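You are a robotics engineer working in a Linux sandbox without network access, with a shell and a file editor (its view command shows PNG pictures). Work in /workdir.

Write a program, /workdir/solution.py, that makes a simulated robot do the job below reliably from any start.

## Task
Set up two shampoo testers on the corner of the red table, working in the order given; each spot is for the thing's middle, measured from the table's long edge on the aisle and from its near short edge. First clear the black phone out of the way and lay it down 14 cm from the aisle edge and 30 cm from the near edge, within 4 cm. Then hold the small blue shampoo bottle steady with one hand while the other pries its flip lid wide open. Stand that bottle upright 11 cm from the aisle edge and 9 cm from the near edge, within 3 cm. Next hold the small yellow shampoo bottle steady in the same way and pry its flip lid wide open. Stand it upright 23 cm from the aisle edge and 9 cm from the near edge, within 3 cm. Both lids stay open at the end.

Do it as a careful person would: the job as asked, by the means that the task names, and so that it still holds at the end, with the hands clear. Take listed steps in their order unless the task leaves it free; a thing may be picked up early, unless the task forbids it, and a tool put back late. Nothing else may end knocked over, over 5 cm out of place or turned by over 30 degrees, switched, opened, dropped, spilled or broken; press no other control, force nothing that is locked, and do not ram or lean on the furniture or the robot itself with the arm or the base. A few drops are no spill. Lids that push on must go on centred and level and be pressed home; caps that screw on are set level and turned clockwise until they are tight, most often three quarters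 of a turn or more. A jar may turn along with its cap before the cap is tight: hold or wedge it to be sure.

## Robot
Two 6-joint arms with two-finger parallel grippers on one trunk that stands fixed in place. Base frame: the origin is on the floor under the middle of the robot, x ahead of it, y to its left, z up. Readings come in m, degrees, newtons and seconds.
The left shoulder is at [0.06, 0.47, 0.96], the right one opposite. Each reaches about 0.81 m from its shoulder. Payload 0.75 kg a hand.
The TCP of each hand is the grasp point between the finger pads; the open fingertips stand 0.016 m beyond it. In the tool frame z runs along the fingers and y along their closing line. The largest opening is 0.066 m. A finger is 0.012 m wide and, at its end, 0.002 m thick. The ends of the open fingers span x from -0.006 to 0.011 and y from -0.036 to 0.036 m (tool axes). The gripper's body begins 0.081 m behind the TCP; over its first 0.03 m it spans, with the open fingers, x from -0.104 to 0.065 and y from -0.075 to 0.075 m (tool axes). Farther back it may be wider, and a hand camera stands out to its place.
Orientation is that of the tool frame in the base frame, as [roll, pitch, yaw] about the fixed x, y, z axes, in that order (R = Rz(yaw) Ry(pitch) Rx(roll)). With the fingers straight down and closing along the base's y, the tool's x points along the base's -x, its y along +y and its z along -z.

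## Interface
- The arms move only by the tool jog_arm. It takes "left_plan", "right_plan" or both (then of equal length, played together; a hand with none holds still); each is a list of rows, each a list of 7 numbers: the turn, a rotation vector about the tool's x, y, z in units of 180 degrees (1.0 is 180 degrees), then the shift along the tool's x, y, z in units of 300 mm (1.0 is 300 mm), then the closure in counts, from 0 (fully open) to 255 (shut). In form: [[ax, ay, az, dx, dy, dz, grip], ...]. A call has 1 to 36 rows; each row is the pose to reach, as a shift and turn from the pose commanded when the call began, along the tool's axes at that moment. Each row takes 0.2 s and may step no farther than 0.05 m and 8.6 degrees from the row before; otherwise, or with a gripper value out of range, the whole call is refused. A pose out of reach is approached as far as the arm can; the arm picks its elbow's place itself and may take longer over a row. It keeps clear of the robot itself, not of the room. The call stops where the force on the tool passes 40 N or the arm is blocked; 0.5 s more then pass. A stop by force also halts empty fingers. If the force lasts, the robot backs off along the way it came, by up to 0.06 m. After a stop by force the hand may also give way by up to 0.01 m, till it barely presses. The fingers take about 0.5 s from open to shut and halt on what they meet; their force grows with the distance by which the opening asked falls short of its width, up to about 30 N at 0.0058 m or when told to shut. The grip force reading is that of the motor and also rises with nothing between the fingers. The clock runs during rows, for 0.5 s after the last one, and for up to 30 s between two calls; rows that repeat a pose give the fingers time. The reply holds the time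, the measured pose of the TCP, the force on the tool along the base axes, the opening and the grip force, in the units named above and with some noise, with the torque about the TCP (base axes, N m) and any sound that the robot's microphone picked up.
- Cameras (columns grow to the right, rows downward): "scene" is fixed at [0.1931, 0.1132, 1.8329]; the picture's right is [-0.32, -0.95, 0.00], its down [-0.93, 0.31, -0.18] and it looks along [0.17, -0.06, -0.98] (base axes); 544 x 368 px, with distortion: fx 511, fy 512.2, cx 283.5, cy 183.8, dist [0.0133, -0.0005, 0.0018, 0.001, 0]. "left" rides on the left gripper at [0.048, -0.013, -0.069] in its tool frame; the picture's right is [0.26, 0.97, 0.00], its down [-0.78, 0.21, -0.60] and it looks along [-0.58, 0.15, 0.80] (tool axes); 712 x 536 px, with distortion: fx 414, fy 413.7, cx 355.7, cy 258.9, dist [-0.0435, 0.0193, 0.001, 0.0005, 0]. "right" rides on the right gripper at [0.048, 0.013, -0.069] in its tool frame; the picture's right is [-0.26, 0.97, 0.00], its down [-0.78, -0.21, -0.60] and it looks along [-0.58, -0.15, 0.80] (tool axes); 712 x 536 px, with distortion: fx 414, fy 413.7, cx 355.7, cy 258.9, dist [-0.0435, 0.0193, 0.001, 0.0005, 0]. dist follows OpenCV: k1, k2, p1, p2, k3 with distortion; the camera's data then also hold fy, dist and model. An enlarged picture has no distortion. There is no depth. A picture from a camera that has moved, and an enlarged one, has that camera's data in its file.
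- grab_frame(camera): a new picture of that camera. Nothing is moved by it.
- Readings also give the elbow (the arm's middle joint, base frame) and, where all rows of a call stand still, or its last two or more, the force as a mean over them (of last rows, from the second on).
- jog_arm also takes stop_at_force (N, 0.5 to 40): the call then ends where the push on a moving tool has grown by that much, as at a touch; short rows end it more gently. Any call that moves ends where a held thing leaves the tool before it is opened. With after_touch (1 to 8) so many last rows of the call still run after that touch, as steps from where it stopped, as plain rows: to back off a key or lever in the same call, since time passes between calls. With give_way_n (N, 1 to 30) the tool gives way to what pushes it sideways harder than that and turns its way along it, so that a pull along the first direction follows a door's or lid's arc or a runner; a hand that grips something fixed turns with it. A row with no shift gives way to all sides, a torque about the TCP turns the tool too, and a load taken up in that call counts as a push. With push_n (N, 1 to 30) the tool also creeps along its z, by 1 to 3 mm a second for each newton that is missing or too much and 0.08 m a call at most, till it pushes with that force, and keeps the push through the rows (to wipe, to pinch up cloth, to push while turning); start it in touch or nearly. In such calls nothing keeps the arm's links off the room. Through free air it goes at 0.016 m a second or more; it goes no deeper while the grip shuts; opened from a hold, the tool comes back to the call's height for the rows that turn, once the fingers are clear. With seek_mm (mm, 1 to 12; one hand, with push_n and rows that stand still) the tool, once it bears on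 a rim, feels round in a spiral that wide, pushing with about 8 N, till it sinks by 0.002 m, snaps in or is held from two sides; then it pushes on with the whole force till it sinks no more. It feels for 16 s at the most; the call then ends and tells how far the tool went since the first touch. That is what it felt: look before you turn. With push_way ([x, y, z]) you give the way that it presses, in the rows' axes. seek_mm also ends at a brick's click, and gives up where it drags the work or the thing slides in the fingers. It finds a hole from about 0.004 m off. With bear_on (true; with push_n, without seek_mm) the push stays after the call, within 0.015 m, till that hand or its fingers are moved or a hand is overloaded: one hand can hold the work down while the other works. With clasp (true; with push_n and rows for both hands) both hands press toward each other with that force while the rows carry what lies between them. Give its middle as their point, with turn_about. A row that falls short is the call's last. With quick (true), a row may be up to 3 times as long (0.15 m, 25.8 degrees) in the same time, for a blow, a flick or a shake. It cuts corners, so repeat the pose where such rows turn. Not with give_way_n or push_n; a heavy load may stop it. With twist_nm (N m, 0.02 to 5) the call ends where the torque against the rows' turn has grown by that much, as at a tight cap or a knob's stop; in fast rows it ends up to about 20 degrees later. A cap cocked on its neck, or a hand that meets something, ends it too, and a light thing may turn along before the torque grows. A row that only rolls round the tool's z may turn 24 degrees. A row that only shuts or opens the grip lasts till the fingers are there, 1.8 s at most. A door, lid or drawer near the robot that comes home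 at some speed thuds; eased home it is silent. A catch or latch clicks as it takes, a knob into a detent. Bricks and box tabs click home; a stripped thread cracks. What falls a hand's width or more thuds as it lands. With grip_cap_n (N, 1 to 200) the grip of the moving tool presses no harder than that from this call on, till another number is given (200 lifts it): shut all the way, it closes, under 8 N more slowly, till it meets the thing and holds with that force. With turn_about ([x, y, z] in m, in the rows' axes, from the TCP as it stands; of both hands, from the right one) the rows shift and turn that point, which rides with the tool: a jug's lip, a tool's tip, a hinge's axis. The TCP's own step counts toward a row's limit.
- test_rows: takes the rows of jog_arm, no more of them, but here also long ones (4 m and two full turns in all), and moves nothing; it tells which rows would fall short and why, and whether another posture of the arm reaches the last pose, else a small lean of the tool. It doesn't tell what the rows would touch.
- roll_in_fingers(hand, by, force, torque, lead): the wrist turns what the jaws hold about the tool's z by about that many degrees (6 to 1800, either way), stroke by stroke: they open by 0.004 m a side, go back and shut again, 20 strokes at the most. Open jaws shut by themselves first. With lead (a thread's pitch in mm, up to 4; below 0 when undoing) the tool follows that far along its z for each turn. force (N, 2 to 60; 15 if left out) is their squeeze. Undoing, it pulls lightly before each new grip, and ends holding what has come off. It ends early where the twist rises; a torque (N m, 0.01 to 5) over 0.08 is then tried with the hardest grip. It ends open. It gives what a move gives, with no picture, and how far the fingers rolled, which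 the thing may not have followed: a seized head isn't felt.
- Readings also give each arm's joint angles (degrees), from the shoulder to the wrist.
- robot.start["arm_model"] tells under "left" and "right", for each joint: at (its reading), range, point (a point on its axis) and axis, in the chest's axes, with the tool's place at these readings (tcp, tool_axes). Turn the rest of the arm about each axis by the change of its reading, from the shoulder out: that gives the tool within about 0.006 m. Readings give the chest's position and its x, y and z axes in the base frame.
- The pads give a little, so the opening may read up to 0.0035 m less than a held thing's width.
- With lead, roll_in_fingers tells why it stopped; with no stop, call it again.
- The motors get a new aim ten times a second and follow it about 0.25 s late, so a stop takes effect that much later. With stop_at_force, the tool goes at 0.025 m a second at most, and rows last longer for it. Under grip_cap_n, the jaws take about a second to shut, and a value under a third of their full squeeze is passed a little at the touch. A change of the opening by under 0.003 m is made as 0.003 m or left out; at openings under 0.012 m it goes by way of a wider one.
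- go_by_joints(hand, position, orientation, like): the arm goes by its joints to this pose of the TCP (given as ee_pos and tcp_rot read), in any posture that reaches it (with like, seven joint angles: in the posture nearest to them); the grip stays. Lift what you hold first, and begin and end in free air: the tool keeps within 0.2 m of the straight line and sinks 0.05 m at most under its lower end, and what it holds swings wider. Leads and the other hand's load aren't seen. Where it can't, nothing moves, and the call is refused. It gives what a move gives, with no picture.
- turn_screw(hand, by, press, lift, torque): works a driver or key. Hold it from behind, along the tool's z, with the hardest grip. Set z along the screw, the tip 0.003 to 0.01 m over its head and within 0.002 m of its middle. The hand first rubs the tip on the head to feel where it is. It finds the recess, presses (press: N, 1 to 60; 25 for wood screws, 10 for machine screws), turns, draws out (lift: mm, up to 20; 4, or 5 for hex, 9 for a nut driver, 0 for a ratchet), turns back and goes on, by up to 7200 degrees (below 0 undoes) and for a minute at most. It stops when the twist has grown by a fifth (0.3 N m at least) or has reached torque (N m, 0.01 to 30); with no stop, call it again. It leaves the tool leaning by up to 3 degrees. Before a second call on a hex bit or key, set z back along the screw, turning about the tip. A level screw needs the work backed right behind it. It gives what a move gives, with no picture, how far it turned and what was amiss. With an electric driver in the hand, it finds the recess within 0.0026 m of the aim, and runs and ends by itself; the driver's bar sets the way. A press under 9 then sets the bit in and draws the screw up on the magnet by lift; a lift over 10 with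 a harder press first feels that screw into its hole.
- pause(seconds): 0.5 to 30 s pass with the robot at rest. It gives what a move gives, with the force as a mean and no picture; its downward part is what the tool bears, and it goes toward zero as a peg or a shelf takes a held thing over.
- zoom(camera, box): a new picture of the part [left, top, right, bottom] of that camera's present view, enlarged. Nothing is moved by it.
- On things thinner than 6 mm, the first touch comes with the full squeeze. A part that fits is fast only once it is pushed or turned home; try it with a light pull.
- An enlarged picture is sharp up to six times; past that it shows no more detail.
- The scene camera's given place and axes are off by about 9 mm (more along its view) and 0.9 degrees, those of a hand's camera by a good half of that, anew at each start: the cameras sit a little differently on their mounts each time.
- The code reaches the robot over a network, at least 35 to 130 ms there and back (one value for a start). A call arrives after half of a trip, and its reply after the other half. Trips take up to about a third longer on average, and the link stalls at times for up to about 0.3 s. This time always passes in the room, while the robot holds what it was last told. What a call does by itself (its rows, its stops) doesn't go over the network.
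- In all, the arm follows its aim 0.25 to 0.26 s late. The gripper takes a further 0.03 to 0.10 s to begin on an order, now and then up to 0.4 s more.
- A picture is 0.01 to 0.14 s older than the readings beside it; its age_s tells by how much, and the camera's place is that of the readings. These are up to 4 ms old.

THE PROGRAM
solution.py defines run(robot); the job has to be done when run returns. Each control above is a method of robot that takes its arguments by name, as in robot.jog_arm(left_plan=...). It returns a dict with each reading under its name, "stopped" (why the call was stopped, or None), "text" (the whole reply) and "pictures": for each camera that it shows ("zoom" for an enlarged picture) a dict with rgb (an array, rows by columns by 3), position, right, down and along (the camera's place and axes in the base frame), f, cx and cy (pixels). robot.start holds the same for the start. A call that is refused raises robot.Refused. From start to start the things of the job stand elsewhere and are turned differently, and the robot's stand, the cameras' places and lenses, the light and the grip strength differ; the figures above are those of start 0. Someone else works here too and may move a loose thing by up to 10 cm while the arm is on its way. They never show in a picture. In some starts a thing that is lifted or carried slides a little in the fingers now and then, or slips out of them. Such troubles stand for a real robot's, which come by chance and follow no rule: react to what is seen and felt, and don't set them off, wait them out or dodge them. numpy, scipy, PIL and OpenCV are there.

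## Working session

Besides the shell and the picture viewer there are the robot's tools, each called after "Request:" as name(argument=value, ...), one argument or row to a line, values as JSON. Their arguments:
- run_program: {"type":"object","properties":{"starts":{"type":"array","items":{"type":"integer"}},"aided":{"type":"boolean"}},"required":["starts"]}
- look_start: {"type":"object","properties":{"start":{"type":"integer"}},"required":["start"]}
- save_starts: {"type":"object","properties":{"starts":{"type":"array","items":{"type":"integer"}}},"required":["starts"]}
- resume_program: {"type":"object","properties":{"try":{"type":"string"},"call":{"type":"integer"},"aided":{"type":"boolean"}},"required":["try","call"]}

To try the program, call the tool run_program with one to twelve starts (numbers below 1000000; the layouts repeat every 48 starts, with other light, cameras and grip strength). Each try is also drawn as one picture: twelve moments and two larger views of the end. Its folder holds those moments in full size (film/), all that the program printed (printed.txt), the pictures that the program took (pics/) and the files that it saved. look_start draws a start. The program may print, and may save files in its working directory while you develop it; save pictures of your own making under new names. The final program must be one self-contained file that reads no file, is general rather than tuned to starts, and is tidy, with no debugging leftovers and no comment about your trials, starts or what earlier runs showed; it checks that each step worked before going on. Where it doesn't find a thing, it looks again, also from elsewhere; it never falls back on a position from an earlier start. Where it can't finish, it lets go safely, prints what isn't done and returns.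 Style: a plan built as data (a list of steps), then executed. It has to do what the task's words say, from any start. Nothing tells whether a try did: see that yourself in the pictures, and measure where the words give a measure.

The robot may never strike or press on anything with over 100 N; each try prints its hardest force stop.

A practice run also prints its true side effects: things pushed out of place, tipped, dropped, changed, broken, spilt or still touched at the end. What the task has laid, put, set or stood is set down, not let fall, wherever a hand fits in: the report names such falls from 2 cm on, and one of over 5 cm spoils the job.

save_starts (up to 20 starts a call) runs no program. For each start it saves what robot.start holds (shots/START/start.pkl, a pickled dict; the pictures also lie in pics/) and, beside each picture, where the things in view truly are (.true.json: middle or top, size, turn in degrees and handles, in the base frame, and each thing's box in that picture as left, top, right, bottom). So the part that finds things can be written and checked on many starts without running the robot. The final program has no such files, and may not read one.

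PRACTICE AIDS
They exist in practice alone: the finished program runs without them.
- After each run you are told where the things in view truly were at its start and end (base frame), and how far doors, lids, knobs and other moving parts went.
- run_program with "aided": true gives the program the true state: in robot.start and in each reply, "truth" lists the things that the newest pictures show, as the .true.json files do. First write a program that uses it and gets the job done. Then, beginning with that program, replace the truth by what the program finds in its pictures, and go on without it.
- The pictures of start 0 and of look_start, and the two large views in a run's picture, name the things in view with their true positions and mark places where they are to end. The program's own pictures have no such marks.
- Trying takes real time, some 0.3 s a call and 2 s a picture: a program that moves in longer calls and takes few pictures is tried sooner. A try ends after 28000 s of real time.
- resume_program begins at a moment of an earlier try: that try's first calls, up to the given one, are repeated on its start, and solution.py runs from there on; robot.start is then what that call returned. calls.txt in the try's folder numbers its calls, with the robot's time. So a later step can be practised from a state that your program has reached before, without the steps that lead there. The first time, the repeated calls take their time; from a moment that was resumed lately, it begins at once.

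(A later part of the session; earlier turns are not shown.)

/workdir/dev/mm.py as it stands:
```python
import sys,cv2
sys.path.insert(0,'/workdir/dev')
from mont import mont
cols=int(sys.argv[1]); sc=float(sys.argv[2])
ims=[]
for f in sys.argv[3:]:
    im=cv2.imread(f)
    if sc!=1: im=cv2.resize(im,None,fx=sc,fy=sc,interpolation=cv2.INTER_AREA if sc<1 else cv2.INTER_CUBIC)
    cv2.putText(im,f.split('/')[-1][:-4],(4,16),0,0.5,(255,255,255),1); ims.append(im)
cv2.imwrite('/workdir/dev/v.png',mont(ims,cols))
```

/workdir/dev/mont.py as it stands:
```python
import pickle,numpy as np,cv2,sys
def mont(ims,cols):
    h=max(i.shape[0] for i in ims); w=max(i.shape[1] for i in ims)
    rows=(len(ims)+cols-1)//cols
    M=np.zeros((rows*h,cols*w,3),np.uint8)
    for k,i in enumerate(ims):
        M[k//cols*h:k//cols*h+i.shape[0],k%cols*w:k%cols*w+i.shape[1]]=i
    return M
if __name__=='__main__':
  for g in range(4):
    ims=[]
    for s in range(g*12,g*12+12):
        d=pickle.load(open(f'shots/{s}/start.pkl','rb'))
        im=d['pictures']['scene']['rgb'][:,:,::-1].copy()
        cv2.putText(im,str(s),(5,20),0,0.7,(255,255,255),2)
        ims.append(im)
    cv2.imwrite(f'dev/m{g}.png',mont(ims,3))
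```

Request:
run_program(
  starts=[1,2,5,14,23,32,41,46],
  aided=true,
)

```text
start 1: the program ran to its end; ended at 268 s after 162 calls; force stops 0; side effects: none; picture: runs/015_start1/film.png
truly, at the start (base frame, m): black phone middle [0.366, 0.017, 0.754], turned -29.0 degrees; red table front corner top [0.53, 0.06, 0.75], turned -90.0 degrees; shampoo bottle middle [0.35, 0.179, 0.84], turned -90.0 degrees; blue shampoo flip lid middle [0.35, 0.179, 0.935], turned to -0.0 degrees (shut 0.0, open 150.0); shampoo bottle middle [0.501, 0.174, 0.835], turned 31.0 degrees; yellow shampoo flip lid middle [0.501, 0.174, 0.925], turned to -0.0 degrees (shut 0.0, open 150.0); black phone volume key middle [0.349, 0.064, 0.754], slid to -0.0 (shut 0.0, open 0.001); black phone side key middle [0.412, 0.021, 0.754], slid to -0.0 (shut 0.0, open 0.001); snack pouch middle [0.42, 0.352, 0.783], turned -90.0 degrees; small snack pouch middle [0.471, 0.349, 0.76], turned -90.0 degrees; snack pouch middle [0.386, 0.522, 0.786], turned -89.0 degrees; small snack pouch middle [0.471, 0.519, 0.765], turned -90.0 degrees
truly, at the end (base frame, m): black phone middle [0.536, 0.036, 0.754], turned -26.0 degrees; red table front corner top [0.53, 0.06, 0.75], turned -90.0 degrees; shampoo bottle middle [0.331, 0.002, 0.84], turned -100.0 degrees; blue shampoo flip lid middle [0.361, -0.004, 0.934], turned to 150.0 degrees (shut 0.0, open 150.0); shampoo bottle middle [0.332, 0.12, 0.835], turned -88.0 degrees; yellow shampoo flip lid middle [0.363, 0.121, 0.924], turned to 150.0 degrees (shut 0.0, open 150.0); snack pouch middle [0.386, 0.522, 0.786], turned -89.0 degrees; snack pouch middle [0.42, 0.352, 0.783], turned -90.0 degrees; small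 snack pouch middle [0.471, 0.349, 0.76], turned -90.0 degrees
truly, parts that move: blue shampoo flip lid turns from 0 (shut) to 150 (open) degrees: -0 at the start, -0 to 150 on the way, 150 at the end; yellow shampoo flip lid turns from 0 (shut) to 150 (open) degrees: -0 at the start, -0 to 150 on the way, 150 at the end; black phone volume key slides from 0 (shut) to 1 (open) mm: -0 at the start, -0 to -0 on the way, -0 at the end; black phone side key slides from 0 (shut) to 1 (open) mm: -0 at the start, -0 to -0 on the way, -0 at the end; controller small key slides from 0 (shut) to 2 (open) mm: -0 at the start, -0 to -0 on the way, -0 at the end; controller key slides from 0 (shut) to 2 (open) mm: -0 at the start, -0 to -0 on the way, -0 at the end; controller thumb stick turns from -20 (shut) to 20 (open) degrees: 0 at the start, 0 to 0 on the way, 0 at the end
All steps are done.

start 2: the program ran to its end; ended at 292 s after 181 calls; force stops 0; side effects: none; picture: runs/015_start2/film.png
truly, at the start (base frame, m): black phone middle [0.491, -0.146, 0.754], turned -86.0 degrees; red table front corner top [0.58, -0.04, 0.75], turned -90.0 degrees; shampoo bottle middle [0.466, 0.044, 0.84], turned -90.0 degrees; blue shampoo flip lid middle [0.466, 0.044, 0.935], turned to -0.0 degrees (shut 0.0, open 150.0); shampoo bottle middle [0.547, 0.062, 0.835], turned 44.0 degrees; yellow shampoo flip lid middle [0.547, 0.062, 0.925], turned to -0.0 degrees (shut 0.0, open 150.0); snack pouch middle [0.47, 0.252, 0.783], turned -90.0 degrees; black phone volume key middle [0.52, -0.106, 0.754], slid to -0.0 (shut 0.0, open 0.001); small snack pouch middle [0.521, 0.249, 0.76], turned -90.0 degrees
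truly, at the end (base frame, m): black phone middle [0.593, -0.068, 0.754], turned -85.0 degrees; red table front corner top [0.58, -0.04, 0.75], turned -90.0 degrees; shampoo bottle middle [0.382, -0.1, 0.84], turned -101.0 degrees; blue shampoo flip lid middle [0.412, -0.106, 0.934], turned to 150.0 degrees (shut 0.0, open 150.0); shampoo bottle middle [0.386, 0.016, 0.835], turned -99.0 degrees; yellow shampoo flip lid middle [0.417, 0.011, 0.924], turned to 150.0 degrees (shut 0.0, open 150.0); snack pouch middle [0.412, 0.6, 0.766], turned -88.0 degrees; snack pouch middle [0.436, 0.422, 0.786], turned -89.0 degrees; snack pouch middle [0.555, 0.625, 0.827], turned -90.0 degrees; small snack pouch middle [0.521, 0.419, 0.765], turned -90.0 degrees
truly, parts that move: blue shampoo flip lid turns from 0 (shut) to 150 (open) degrees: -0 at the start, -0 to 150 on the way, 150 at the end; yellow shampoo flip lid turns from 0 (shut) to 150 (open) degrees: -0 at the start, -0 to 150 on the way, 150 at the end; black phone volume key slides from 0 (shut) to 1 (open) mm: -0 at the start, -0 to -0 on the way, -0 at the end; black phone side key slides from 0 (shut) to 1 (open) mm: -0 at the start, -0 to -0 on the way, -0 at the end; controller small key slides from 0 (shut) to 2 (open) mm: -0 at the start, -0 to -0 on the way, -0 at the end; controller key slides from 0 (shut) to 2 (open) mm: -0 at the start, -0 to -0 on the way, -0 at the end; controller thumb stick turns from -20 (shut) to 20 (open) degrees: 0 at the start, 0 to 0 on the way, 0 at the end
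All steps are done.

start 5: the program ran to its end; ended at 269 s after 159 calls; force stops 0; side effects: none; picture: runs/015_start5/film.png
truly, at the start (base frame, m): black phone middle [0.353, 0.016, 0.754], turned -96.0 degrees; red table front corner top [0.53, 0.01, 0.75], turned -90.0 degrees; shampoo bottle middle [0.285, 0.119, 0.84], turned -90.0 degrees; blue shampoo flip lid middle [0.285, 0.119, 0.935], turned to -0.0 degrees (shut 0.0, open 150.0); shampoo bottle middle [0.418, 0.122, 0.835], turned 60.0 degrees; yellow shampoo flip lid middle [0.418, 0.122, 0.925], turned to -0.0 degrees (shut 0.0, open 150.0); snack pouch middle [0.42, 0.302, 0.783], turned -90.0 degrees; black phone side key middle [0.375, -0.024, 0.754], slid to -0.0 (shut 0.0, open 0.001); black phone volume key middle [0.389, 0.051, 0.754], slid to -0.0 (shut 0.0, open 0.001); snack pouch middle [0.386, 0.472, 0.786], turned -89.0 degrees; small snack pouch middle [0.471, 0.299, 0.76], turned -90.0 degrees; small snack pouch middle [0.471, 0.469, 0.765], turned -90.0 degrees
truly, at the end (base frame, m): black phone middle [0.538, -0.011, 0.754], turned -94.0 degrees; red table front corner top [0.53, 0.01, 0.75], turned -90.0 degrees; shampoo bottle middle [0.342, -0.051, 0.84], turned -69.0 degrees; blue shampoo flip lid middle [0.371, -0.04, 0.934], turned to 150.0 degrees (shut 0.0, open 150.0); shampoo bottle middle [0.331, 0.069, 0.835], turned -100.0 degrees; yellow shampoo flip lid middle [0.362, 0.063, 0.924], turned to 150.0 degrees (shut 0.0, open 150.0); snack pouch middle [0.386, 0.472, 0.786], turned -89.0 degrees; snack pouch middle [0.42, 0.302, 0.783], turned -90.0 degrees; small snack pouch middle [0.471, 0.299, 0.76], turned -90.0 degrees
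truly, parts that move: blue shampoo flip lid turns from 0 (shut) to 150 (open) degrees: -0 at the start, -0 to 150 on the way, 150 at the end; yellow shampoo flip lid turns from 0 (shut) to 150 (open) degrees: -0 at the start, -0 to 150 on the way, 150 at the end; black phone side key slides from 0 (shut) to 1 (open) mm: -0 at the start, -0 to -0 on the way, -0 at the end; black phone volume key slides from 0 (shut) to 1 (open) mm: -0 at the start, -0 to -0 on the way, -0 at the end; controller small key slides from 0 (shut) to 2 (open) mm: -0 at the start, -0 to -0 on the way, -0 at the end; controller key slides from 0 (shut) to 2 (open) mm: -0 at the start, -0 to -0 on the way, -0 at the end; controller thumb stick turns from -20 (shut) to 20 (open) degrees: 0 at the start, 0 to 0 on the way, 0 at the end
All steps are done.

start 14: the program ran to its end; ended at 487 s after 327 calls; force stops 0; side effects: shelved yellow tipped; picture: runs/015_start14/film.png
truly, at the start (base frame, m): black phone middle [0.524, 0.122, 0.754], turned -94.0 degrees; red table front corner top [0.58, 0.06, 0.75], turned -90.0 degrees; shampoo bottle middle [0.381, 0.179, 0.84], turned -90.0 degrees; blue shampoo flip lid middle [0.381, 0.179, 0.935], turned to -0.0 degrees (shut 0.0, open 150.0); shampoo bottle middle [0.52, 0.215, 0.835], turned -90.0 degrees; yellow shampoo flip lid middle [0.52, 0.215, 0.925], turned to -0.0 degrees (shut 0.0, open 150.0); snack pouch middle [0.47, 0.352, 0.783], turned -90.0 degrees; small snack pouch middle [0.521, 0.349, 0.76], turned -90.0 degrees; black phone side key middle [0.548, 0.082, 0.754], slid to -0.0 (shut 0.0, open 0.001); snack pouch middle [0.436, 0.522, 0.786], turned -89.0 degrees; black phone volume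 key middle [0.558, 0.158, 0.754], slid to -0.0 (shut 0.0, open 0.001)
truly, at the end (base frame, m): black phone middle [0.589, 0.033, 0.754], turned -86.0 degrees; red table front corner top [0.58, 0.06, 0.75], turned -90.0 degrees; shampoo bottle middle [0.388, -0.001, 0.84], turned -99.0 degrees; blue shampoo flip lid middle [0.418, -0.006, 0.934], turned to 150.0 degrees (shut 0.0, open 150.0); shampoo bottle middle [0.383, 0.269, 0.79], turned -33.0 degrees; yellow shampoo flip lid middle [0.428, 0.343, 0.815], turned to 0.0 degrees (shut 0.0, open 150.0); snack pouch middle [0.436, 0.522, 0.786], turned -89.0 degrees; snack pouch middle [0.412, 0.7, 0.766], turned -88.0 degrees; small snack pouch middle [0.521, 0.519, 0.765], turned -90.0 degrees; snack pouch middle [0.555, 0.725, 0.827], turned -90.0 degrees; snack pouch middle [0.47, 0.352, 0.783], turned -90.0 degrees; small snack pouch middle [0.521, 0.349, 0.76], turned -90.0 degrees
truly, parts that move: blue shampoo flip lid turns from 0 (shut) to 150 (open) degrees: -0 at the start, -0 to 150 on the way, 150 at the end; yellow shampoo flip lid turns from 0 (shut) to 150 (open) degrees: -0 at the start, -0 to 0.1 on the way, 0 at the end; black phone side key slides from 0 (shut) to 1 (open) mm: -0 at the start, -0 to -0 on the way, -0 at the end; black phone volume key slides from 0 (shut) to 1 (open) mm: -0 at the start, -0 to -0 on the way, -0 at the end; controller small key slides from 0 (shut) to 2 (open) mm: -0 at the start, -0 to -0 on the way, -0 at the end; controller thumb stick turns from -20 (shut) to 20 (open) degrees: 0 at the start, 0 to 0 on the way, 0 at the end; controller key slides from 0 (shut) to 2 (open) mm: -0 at the start, -0 to -0 on the way, -0 at the end
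While trying to stand the blue bottle at its spot: cannot find the yellow bottle.
While trying to stand the blue bottle at its spot: cannot find the yellow bottle.
While trying to stand the blue bottle at its spot: cannot find the yellow bottle.
While trying to stand the blue bottle at its spot: cannot find the yellow bottle.
While trying to stand the blue bottle at its spot: cannot find the yellow bottle.
While trying to stand the blue bottle at its spot: cannot find the yellow bottle.
Not done: hold the yellow bottle and pry its lid open; stand the yellow bottle at its spot.

start 23: the program ran to its end; ended at 309 s after 176 calls; force stops 0; side effects: none; picture: runs/015_start23/film.png
truly, at the start (base frame, m): black phone middle [0.38, -0.088, 0.754], turned 177.0 degrees; red table front corner top [0.58, -0.04, 0.75], turned -90.0 degrees; shampoo bottle middle [0.47, -0.03, 0.84], turned -90.0 degrees; blue shampoo flip lid middle [0.47, -0.03, 0.935], turned to -0.0 degrees (shut 0.0, open 150.0); shampoo bottle middle [0.512, 0.061, 0.835], turned 164.0 degrees; yellow shampoo flip lid middle [0.512, 0.061, 0.925], turned to -0.0 degrees (shut 0.0, open 150.0); black phone side key middle [0.341, -0.112, 0.754], slid to -0.0 (shut 0.0, open 0.001); black phone volume key middle [0.417, -0.122, 0.754], slid to -0.0 (shut 0.0, open 0.001); snack pouch middle [0.47, 0.252, 0.783], turned -90.0 degrees; small snack pouch middle [0.521, 0.249, 0.76], turned -90.0 degrees
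truly, at the end (base frame, m): black phone middle [0.589, -0.064, 0.754], turned -180.0 degrees; red table front corner top [0.58, -0.04, 0.75], turned -90.0 degrees; shampoo bottle middle [0.383, -0.101, 0.84], turned -70.0 degrees; blue shampoo flip lid middle [0.412, -0.091, 0.934], turned to 150.0 degrees (shut 0.0, open 150.0); shampoo bottle middle [0.383, 0.019, 0.835], turned -100.0 degrees; yellow shampoo flip lid middle [0.414, 0.014, 0.924], turned to 150.0 degrees (shut 0.0, open 150.0); snack pouch middle [0.436, 0.422, 0.786], turned -89.0 degrees; small snack pouch middle [0.521, 0.419, 0.765], turned -90.0 degrees
truly, parts that move: blue shampoo flip lid turns from 0 (shut) to 150 (open) degrees: -0 at the start, -0 to 150 on the way, 150 at the end; yellow shampoo flip lid turns from 0 (shut) to 150 (open) degrees: -0 at the start, -0 to 150 on the way, 150 at the end; black phone side key slides from 0 (shut) to 1 (open) mm: -0 at the start, -0 to -0 on the way, -0 at the end; black phone volume key slides from 0 (shut) to 1 (open) mm: -0 at the start, -0 to -0 on the way, -0 at the end; controller small key slides from 0 (shut) to 2 (open) mm: -0 at the start, -0 to -0 on the way, -0 at the end; controller key slides from 0 (shut) to 2 (open) mm: -0 at the start, -0 to -0 on the way, -0 at the end; controller thumb stick turns from -20 (shut) to 20 (open) degrees: 0 at the start, 0 to 0 on the way, 0 at the end
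While trying to hold the yellow bottle and pry its lid open: the left arm stopped: out of reach.
All steps are done.

start 32: the program ran to its end; ended at 289 s after 183 calls; force stops 0; side effects: none; picture: runs/015_start32/film.png
truly, at the start (base frame, m): black phone middle [0.368, -0.073, 0.754], turned 77.0 degrees; red table front corner top [0.53, 0.01, 0.75], turned -90.0 degrees; shampoo bottle middle [0.325, 0.103, 0.84], turned -90.0 degrees; blue shampoo flip lid middle [0.325, 0.103, 0.935], turned to -0.0 degrees (shut 0.0, open 150.0); shampoo bottle middle [0.396, 0.112, 0.835], turned -120.0 degrees; yellow shampoo flip lid middle [0.396, 0.112, 0.925], turned to -0.0 degrees (shut 0.0, open 150.0); snack pouch middle [0.42, 0.302, 0.783], turned -90.0 degrees; black phone volume key middle [0.328, -0.103, 0.754], slid to -0.0 (shut 0.0, open 0.001); black phone side key middle [0.351, -0.03, 0.754], slid to -0.0 (shut 0.0, open 0.001); small snack pouch middle [0.471, 0.299, 0.76], turned -90.0 degrees; snack pouch middle [0.386, 0.472, 0.786], turned -89.0 degrees; small snack pouch middle [0.471, 0.469, 0.765], turned -90.0 degrees
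truly, at the end (base frame, m): black phone middle [0.539, -0.017, 0.754], turned 80.0 degrees; red table front corner top [0.53, 0.01, 0.75], turned -90.0 degrees; shampoo bottle middle [0.333, -0.06, 0.84], turned -59.0 degrees; blue shampoo flip lid middle [0.36, -0.044, 0.934], turned to 150.0 degrees (shut 0.0, open 150.0); shampoo bottle middle [0.332, 0.069, 0.835], turned -100.0 degrees; yellow shampoo flip lid middle [0.362, 0.064, 0.924], turned to 150.0 degrees (shut 0.0, open 150.0); snack pouch middle [0.386, 0.472, 0.786], turned -89.0 degrees; snack pouch middle [0.362, 0.65, 0.766], turned -88.0 degrees; snack pouch middle [0.505, 0.675, 0.827], turned -90.0 degrees; small snack pouch middle [0.471, 0.469, 0.765], turned -90.0 degrees; snack pouch middle [0.42, 0.302, 0.783], turned -90.0 degrees; small snack pouch middle [0.471, 0.299, 0.76], turned -90.0 degrees
truly, parts that move: blue shampoo flip lid turns from 0 (shut) to 150 (open) degrees: -0 at the start, -0 to 150 on the way, 150 at the end; yellow shampoo flip lid turns from 0 (shut) to 150 (open) degrees: -0 at the start, -0 to 150 on the way, 150 at the end; black phone volume key slides from 0 (shut) to 1 (open) mm: -0 at the start, -0 to -0 on the way, -0 at the end; black phone side key slides from 0 (shut) to 1 (open) mm: -0 at the start, -0 to -0 on the way, -0 at the end; controller small key slides from 0 (shut) to 2 (open) mm: -0 at the start, -0 to -0 on the way, -0 at the end; controller key slides from 0 (shut) to 2 (open) mm: -0 at the start, -0 to -0 on the way, -0 at the end; controller thumb stick turns from -20 (shut) to 20 (open) degrees: 0 at the start, 0 to 0 on the way, 0 at the end
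All steps are done.

start 41: the program ran to its end; ended at 255 s after 161 calls; force stops 0; side effects: none; picture: runs/015_start41/film.png
truly, at the start (base frame, m): black phone middle [0.428, -0.062, 0.754], turned 131.0 degrees; red table front corner top [0.53, 0.01, 0.75], turned -90.0 degrees; shampoo bottle middle [0.407, 0.094, 0.84], turned -90.0 degrees; blue shampoo flip lid middle [0.407, 0.094, 0.935], turned to -0.0 degrees (shut 0.0, open 150.0); shampoo bottle middle [0.504, 0.12, 0.835], turned -21.0 degrees; yellow shampoo flip lid middle [0.504, 0.12, 0.925], turned to -0.0 degrees (shut 0.0, open 150.0); snack pouch middle [0.42, 0.302, 0.783], turned -90.0 degrees; black phone side key middle [0.383, -0.05, 0.754], slid to -0.0 (shut 0.0, open 0.001); black phone volume key middle [0.429, -0.112, 0.754], slid to -0.0 (shut 0.0, open 0.001); small snack pouch middle [0.471, 0.299, 0.76], turned -90.0 degrees; snack pouch middle [0.386, 0.472, 0.786], turned -89.0 degrees
truly, at the end (base frame, m): black phone middle [0.538, -0.014, 0.754], turned 133.0 degrees; red table front corner top [0.53, 0.01, 0.75], turned -90.0 degrees; shampoo bottle middle [0.331, -0.05, 0.84], turned -100.0 degrees; blue shampoo flip lid middle [0.361, -0.055, 0.934], turned to 150.0 degrees (shut 0.0, open 150.0); shampoo bottle middle [0.331, 0.069, 0.835], turned -99.0 degrees; yellow shampoo flip lid middle [0.361, 0.064, 0.924], turned to 150.0 degrees (shut 0.0, open 150.0); snack pouch middle [0.386, 0.472, 0.786], turned -89.0 degrees; snack pouch middle [0.362, 0.65, 0.766], turned -88.0 degrees; snack pouch middle [0.505, 0.675, 0.827], turned -90.0 degrees; small snack pouch middle [0.471, 0.469, 0.765], turned -90.0 degrees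; snack pouch middle [0.42, 0.302, 0.783], turned -90.0 degrees; small snack pouch middle [0.471, 0.299, 0.76], turned -90.0 degrees
truly, parts that move: blue shampoo flip lid turns from 0 (shut) to 150 (open) degrees: -0 at the start, -0 to 150 on the way, 150 at the end; yellow shampoo flip lid turns from 0 (shut) to 150 (open) degrees: -0 at the start, -0 to 150 on the way, 150 at the end; black phone side key slides from 0 (shut) to 1 (open) mm: -0 at the start, -0 to -0 on the way, -0 at the end; black phone volume key slides from 0 (shut) to 1 (open) mm: -0 at the start, -0 to -0 on the way, -0 at the end; controller small key slides from 0 (shut) to 2 (open) mm: -0 at the start, -0 to -0 on the way, -0 at the end; controller key slides from 0 (shut) to 2 (open) mm: -0 at the start, -0 to -0 on the way, -0 at the end; controller thumb stick turns from -20 (shut) to 20 (open) degrees: 0 at the start, 0 to 0 on the way, 0 at the end
All steps are done.

start 46: the program ran to its end; ended at 270 s after 162 calls; force stops 0; side effects: none; picture: runs/015_start46/film.png
truly, at the start (base frame, m): black phone middle [0.417, -0.018, 0.754], turned 60.0 degrees; red table front corner top [0.58, 0.01, 0.75], turned -90.0 degrees; shampoo bottle middle [0.403, 0.114, 0.84], turned -90.0 degrees; blue shampoo flip lid middle [0.403, 0.114, 0.935], turned to -0.0 degrees (shut 0.0, open 150.0); shampoo bottle middle [0.533, 0.128, 0.835], turned 53.0 degrees; yellow shampoo flip lid middle [0.533, 0.128, 0.925], turned to -0.0 degrees (shut 0.0, open 150.0); snack pouch middle [0.47, 0.302, 0.783], turned -90.0 degrees; black phone volume key middle [0.37, -0.035, 0.754], slid to -0.0 (shut 0.0, open 0.001); black phone side key middle [0.413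, 0.028, 0.754], slid to -0.0 (shut 0.0, open 0.001); small snack pouch middle [0.521, 0.299, 0.76], turned -90.0 degrees; snack pouch middle [0.436, 0.472, 0.786], turned -89.0 degrees; small snack pouch middle [0.521, 0.469, 0.765], turned -90.0 degrees
truly, at the end (base frame, m): black phone middle [0.586, -0.017, 0.754], turned 61.0 degrees; red table front corner top [0.58, 0.01, 0.75], turned -90.0 degrees; shampoo bottle middle [0.383, -0.052, 0.84], turned -89.0 degrees; blue shampoo flip lid middle [0.414, -0.052, 0.934], turned to 150.0 degrees (shut 0.0, open 150.0); shampoo bottle middle [0.378, 0.071, 0.835], turned -100.0 degrees; yellow shampoo flip lid middle [0.408, 0.065, 0.924], turned to 150.0 degrees (shut 0.0, open 150.0); snack pouch middle [0.436, 0.472, 0.786], turned -89.0 degrees; small snack pouch middle [0.521, 0.469, 0.765], turned -90.0 degrees; snack pouch middle [0.47, 0.302, 0.783], turned -90.0 degrees
truly, parts that move: blue shampoo flip lid turns from 0 (shut) to 150 (open) degrees: -0 at the start, -0 to 150 on the way, 150 at the end; yellow shampoo flip lid turns from 0 (shut) to 150 (open) degrees: -0 at the start, -0 to 150 on the way, 150 at the end; black phone volume key slides from 0 (shut) to 1 (open) mm: -0 at the start, -0 to -0 on the way, -0 at the end; black phone side key slides from 0 (shut) to 1 (open) mm: -0 at the start, -0 to -0 on the way, -0 at the end; controller small key slides from 0 (shut) to 2 (open) mm: -0 at the start, -0 to -0 on the way, -0 at the end; controller key slides from 0 (shut) to 2 (open) mm: -0 at the start, -0 to -0 on the way, -0 at the end; controller thumb stick turns from -20 (shut) to 20 (open) degrees: 0 at the start, 0 to 0 on the way, 0 at the end
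All steps are done.
```

```bash
cd /workdir; python3 dev/scan.py 015 | cut -c1-420; grep "carry\|reach_for phone" runs/015_start14/log.txt | cut -c1-120; sed -n '/stand blue/,/find/p' runs/015_start14/log.txt | sed -e 's/  p(.*) *b(/ b(/' | cut -c1-170 | head -24; grep -h "hang" runs/015_start{2,46,32}/log.txt | cut -c1-100
```

```text
1 
2 53:w0.0473 | 55:w0.0473 | 57:b[-6,-0,-3,t1] | [57]   hang [ -1.9 -11.1  -0.3] [-3.7  0.7 -3.5] CORRECTED h 7 true (5, 1) | 122:w0.0473 | 124:w0.0443 | 148:w0.0323 | 164:w0.0323 | 167:w0.0323 | 169:w0.0323
5 
14 10:y[-0,3,10] | [28] make_room phone t 40.5 | [55] make_room phone t 92.1 | [82] make_room phone t 139.2 | 131:y[-2,-0,11] | 150:b[5,-3,-0,t1] | 159:y[393,76,165] | [200]   hang [ 1.9 -8.9 -3.7] [-4.7  0.2  0.8] CORRECTED h 13 true (1, 1) | 227:!find cannot find the yellow bottle | 227:!survey cannot find the yellow bottle | 227:!stand cannot find the yellow bottle | 247:!find cannot find the yellow bottle | 247:!
23 4:y[-0,3,-172] | [21] make_room phone t 26.1 | 123:y[-5,6,-3,t1] | [123]   hang [ 2.9 -2.9  0.4] [-0.6 -4.6 -2.9] CORRECTED h 7 true (9, 1) | 128: jog_arm [] | 128:!survey the left arm stopped: out of reach | 128:!open the left arm stopped: out of reach
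32 51:w0.0476 | 53:w0.0473 | 81:b[5,1,-0,t1]
41 
46 103:w0.0473 | 105:w0.0473
[28] carry yellow left az-89 p40 o54 (23,33,-89)>(16,33,-90) c2.9 t 40.5
[55] carry blue right az89 p15 o54 (9,29,-91)>(6,23,-90) c1.1 t 92.1
[82] carry yellow left az-90 p70 o66 (16,33,-90)>(6,33,-45) c0.8 t 139.2
[110] reach_for phone left az-60 p56 o46 (23,23,87)>(30,14,112) c1.7 t 180.6
[134] carry blue right az90 p25 o66 (6,23,-90)>(6,19,-45) c2.5 t 216.1
[161] carry blue leftF az-48 p15 o66 (5,20,-48)>(10,19,-75) c0.6 t 255.3
[196] carry blue leftF az-74 p15 o66 (10,18,-74)>(9,11,-100) c0.5 t 319.0
[196] stand blue t 319.0
[196] carry blue leftF az-74 p15 o66 (10,18,-74)>(9,11,-100) c0.5 t 319.0
[196] check_hold (0.0354, 32.8) t 319.0
[197]     jog left 4 [0.3843, 0.0638, 0.8882] [6.0, -2.4, -3.8] 0.0354
[198]     jog left 11 [0.3725, -0.0033, 0.8853] [0.1, 2.4, -1.7] 0.0354
[198] check_hold (0.0354, 32.9) t 323.2
[200]   look scene t0.65 p- b0.66 y-  p(297,144,94)e[-2,1,0] b(89,110,-98,L150)e[-4,-1,1,t1,l150] y(454,403,120)e[361,24,153,t74] tab 0.50 0.05
[200]   look left t- p- b0.43 y-  p(297,144,94)e[-2,1,0] b(89,110,-99,L150)e[-4,-1,-0,t1,l150] y(455,403,120)e[362,24,153,t74] tab 0.50 0.05
[200]   hang [ 1.9 -8.9 -3.7] [-4.7  0.2  0.8] CORRECTED h 13 true (1, 1)
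[201]     jog left 6 [0.37, -0.0047, 0.8854] [-3.0, 1.2, 6.6] 0.0354
[201] survey  t 325.3
[202]     jog left 6 [0.3716, -0.0066, 0.885] [-0.5, 0.0, 3.0] 0.0354
[203]     jog left 4 [0.371, -0.0058, 0.883] [-0.3, -0.4, 3.2] 0.0454
[204]     jog left 4 [0.3707, -0.0056, 0.8825] [-0.5, 2.4, 3.0] 0.066
[205]     jog left 9 [0.3851, 0.0829, 0.9019] [2.1, -0.2, -2.8] 0.066
[206]     jog left 7 [0.3872, 0.0836, 1.0268] [-3.5, -0.3, -2.5] 0.066
[208]   look scene t0.74 p0.85 b0.75 y0.42  p(297,144,94)e[-2,1,0] b(95,109,-100,L150)e[-3,-0,-1,l150] y(455,403,120)e[362,24,153,t74] tab 0.50 0.05
[208] find ['yellow'] t 339.2
[57]   hang [ -1.9 -11.1  -0.3] [-3.7  0.7 -3.5] CORRECTED h 7 true (5, 1)
[81]   hang [-0.5  1.7  0.5] [-0.2 -0.2  0.5]  h 8 true (10, 1)
[102]   hang [ 0.3 -0.8  0.1] [-1.1 -0.6 -1.1]  h 8 true (8, 1)
[126]   hang [ 3.2  4.3 -0.8] [0.  0.9 0.3]  h 15 true (0, 0)
[150]   hang [ 0.7  0.5 -9. ] [-0.9 -0.5  5. ]  h 13 true (0, 0)
[171]   hang [-3.3  1.6 -9.2] [-0.4  1.   1.5]  h 13 true (1, 1)
[59]   hang [ 3.7  1.4 -0.1] [ 0.3 -1.2 -0.7]  h 9 true (9, 1)
[82]   hang [ 1.1 -0.2  1.5] [-0.3 -0.2  0.2]  h 6 true (6, 1)
[107]   hang [2.  0.5 0.3] [-0.2 -0.6 -0.6]  h 9 true (10, 1)
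[132]   hang [ 0.5 -1.2  0.5] [-0.8 -0.1  0.8]  h 8 true (9, 2)
[153]   hang [ 0.7 -1.5  1.6] [-0.9 -0.4 -0. ]  h 9 true (11, 1)
[55]   hang [ 1.4  0.6 -2.2] [ 0.2 -0.2 -0.1]  h 7 true (5, 1)
[81]   hang [ 2.1  3.9 -0.8] [-0.3  0.2  0.8]  h 14 true (1, 1)
[103]   hang [ -1.7   2.7 -10.4] [-0.1  1.3  0.3]  h 14 true (1, 1)
[129]   hang [ 1.9 -0.2  2.3] [-0.9 -0.   1. ]  h 10 true (11, 1)
[152]   hang [ 0.5 -0.1  0. ] [-0.7 -0.2  0.2]  h 11 true (12, 1)
[174]   hang [-0.4  0.   2.2] [-0.6 -0.1 -0.7]  h 10 true (11, 1)
```

View /workdir/runs/015_start14/film.png

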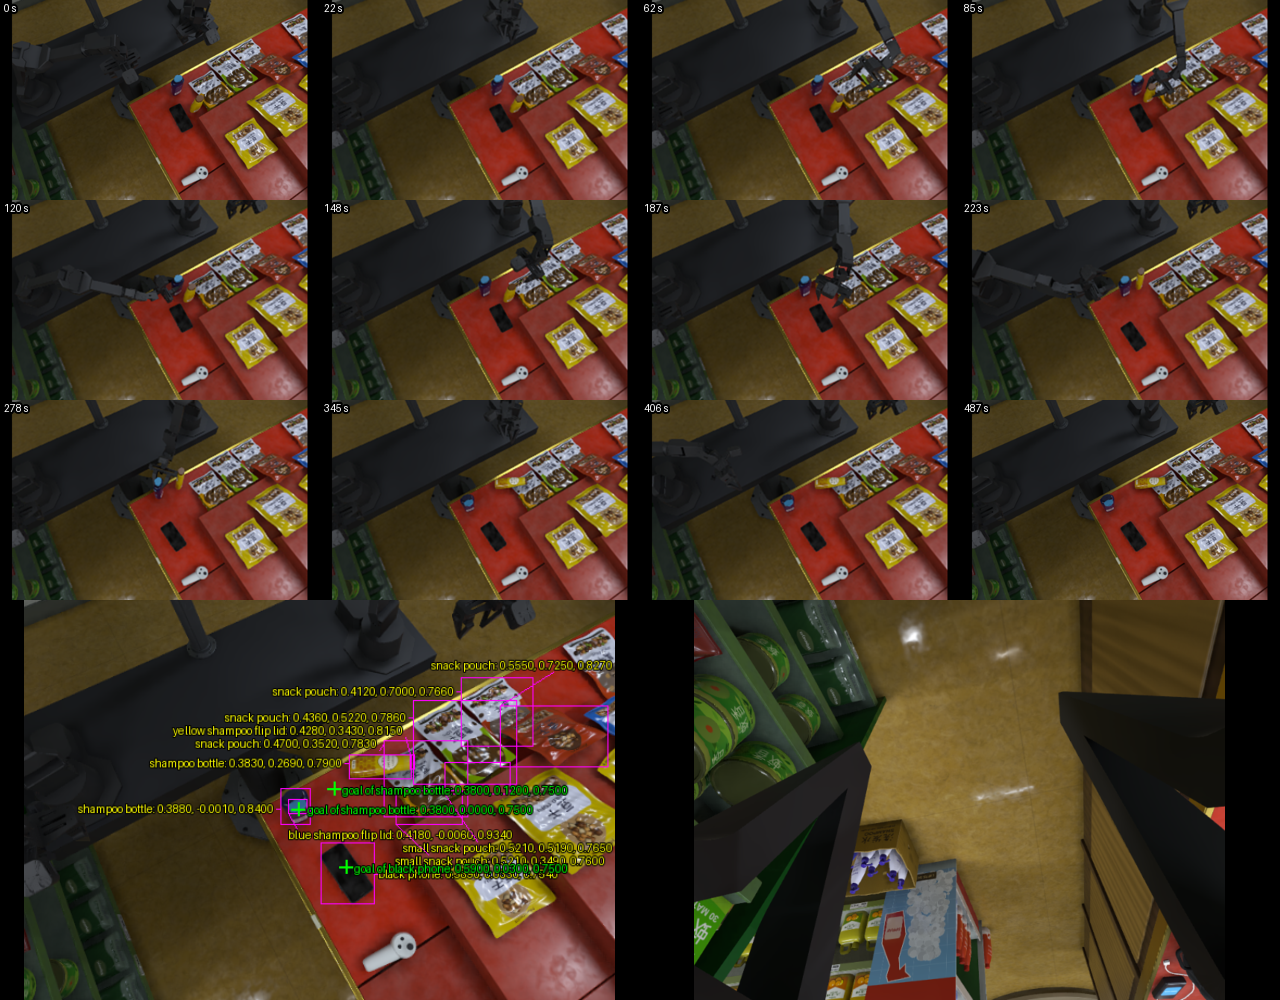

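```bash
cd /workdir && grep -v jog runs/015_start14/log.txt | sed -n '/^\[15[0-9]\]/p;/^\[16[0-9]\]/p' | sed -e 's/  p(.*) *b(/ b(/' | cut -c1-150; grep "\[12[3-8]\]" runs/015_start23/log.txt | grep -v look | cut -c1-150; grep -B1 -A1 "\[10[0-9]\] carry\|\[9[0-9]\] carry" runs/015_start23/log.txt | cut -c1-120 | head -3; python3 dev/mm.py 3 0.95 runs/015_start14/v{131,158,159}_scene.jpg
```

```text
[150]   look scene t0.82 p- b0.82 y0.53  p(298,144,94)e[-1,1,0] b(59,190,-47)e[5,-3,-0,t1] y(60,328,-45)e[-2,1,0] tab 0.50 0.03
[150]   look right t- p- b0.33 y0.49  p(298,144,94)e[-1,1,0] b(59,190,-47)e[5,-3,-0,t1] y(61,328,-46)e[-1,1,-1] tab 0.50 0.19
[150]   hang [-1.8  1.7  0.2] [-0.3 -0.  -2. ]  h 16 true (0, 1)
[151] survey  t 243.2
[158]   look scene t0.79 p0.85 b0.71 y0.59  p(298,144,94)e[-1,1,0] b(54,196,-46)e[-1,-1,1] y(61,328,-46)e[-1,1,-1] tab 0.50 0.19
[158] find ['yellow'] t 255.3
[159]   look scene t0.74 p0.85 b0.71 y0.43  p(298,144,94)e[-1,1,0] b(54,197,-47)e[-1,-0,0] y(455,403,120)e[393,76,165] tab 0.50 0.05
[160]   look scene t0.67 p- b0.68 y-  p(297,144,94)e[-2,1,0] b(54,197,-48)e[-1,-0,-1] y(455,403,120)e[393,76,165] tab 0.50 0.05
[161]   look scene t- p- b- y0.16  p(297,144,94)e[-2,1,0] b(54,197,-48)e[-1,-0,-1] y(455,403,120)e[393,76,165] tab 0.50 0.05
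[161] open blue t 255.3
[161] carry blue leftF az-48 p15 o66 (5,20,-48)>(10,19,-75) c0.6 t 255.3
[161] reach_for blue leftF az-48 p15 o66 (5,20,-48)>(10,19,-75) c0.6 t 255.3
[163]   look scene t0.74 p0.85 b0.71 y0.42  p(297,144,94)e[-2,1,0] b(54,197,-48)e[-1,-0,-1] y(455,403,120)e[393,76,165] tab 0.50 0.05
[166]   look scene t0.74 p0.85 b0.70 y0.40  p(297,144,94)e[-2,1,0] b(54,197,-48)e[-1,-0,-1] y(455,403,120)e[393,76,165] tab 0.50 0.05
[167]   look scene t0.68 p- b0.69 y-  p(297,144,94)e[-2,1,0] b(54,197,-48)e[-1,-0,-1] y(455,403,120)e[393,76,165] tab 0.50 0.05
[168]   look left t- p0.83 b0.65 y-  p(298,144,94)e[-1,1,0] b(54,197,-49)e[-1,-0,-2] y(455,403,120)e[393,76,165] tab 0.50 0.05
[123]   hang [ 2.9 -2.9  0.4] [-0.6 -4.6 -2.9] CORRECTED h 7 true (9, 1)
[124]     jog left 6 [0.3518, 0.1012, 0.8691] [2.0, -3.3, 2.4] 0.0355
[124] survey  t 225.1
[125]     jog left 4 [0.3519, 0.1012, 0.8691] [0.0, 0.3, 1.5] 0.0455
[126]     jog left 4 [0.3522, 0.1009, 0.8688] [4.5, -8.1, 0.7] 0.0655
[127]     jog left 8 [0.3645, 0.0651, 0.9438] [11.0, -17.3, 1.4] 0.0655
[128]   REPLY jog_arm []
[128]     jog left 6 [0.3619, 0.0718, 0.9862] [-1.1, 5.3, -16.4] 0.0655
[128] TROUBLE in survey the left arm stopped: out of reach
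[128] TROUBLE in open the left arm stopped: out of reach
[128] survey  t 231.6
[94] stand blue t 175.7
[94] carry blue left az-75 p15 o66 (6,22,-75)>(9,11,-70) c0.6 t 175.7
[94] check_hold (0.036, 32.8) t 175.7[ WARN:0@0.008] global loadsave.cpp:275 findDecoder imread_('runs/015_start14/v131_scene.jpg'): can't open/read file: check file path/integrity
Traceback (most recent call last):
  File "/workdir/dev/mm.py", line 8, in <module>
    if sc!=1: im=cv2.resize(im,None,fx=sc,fy=sc,interpolation=cv2.INTER_AREA if sc<1 else cv2.INTER_CUBIC)
                 ~~~~~~~~~~^^^^^^^^^^^^^^^^^^^^^^^^^^^^^^^^^^^^^^^^^^^^^^^^^^^^^^^^^^^^^^^^^^^^^^^^^^^^^^^
cv2.error: OpenCV(4.12.0) /io/opencv/modules/imgproc/src/resize.cpp:4208: error: (-215:Assertion failed) !ssize.empty() in function 'resize'
```

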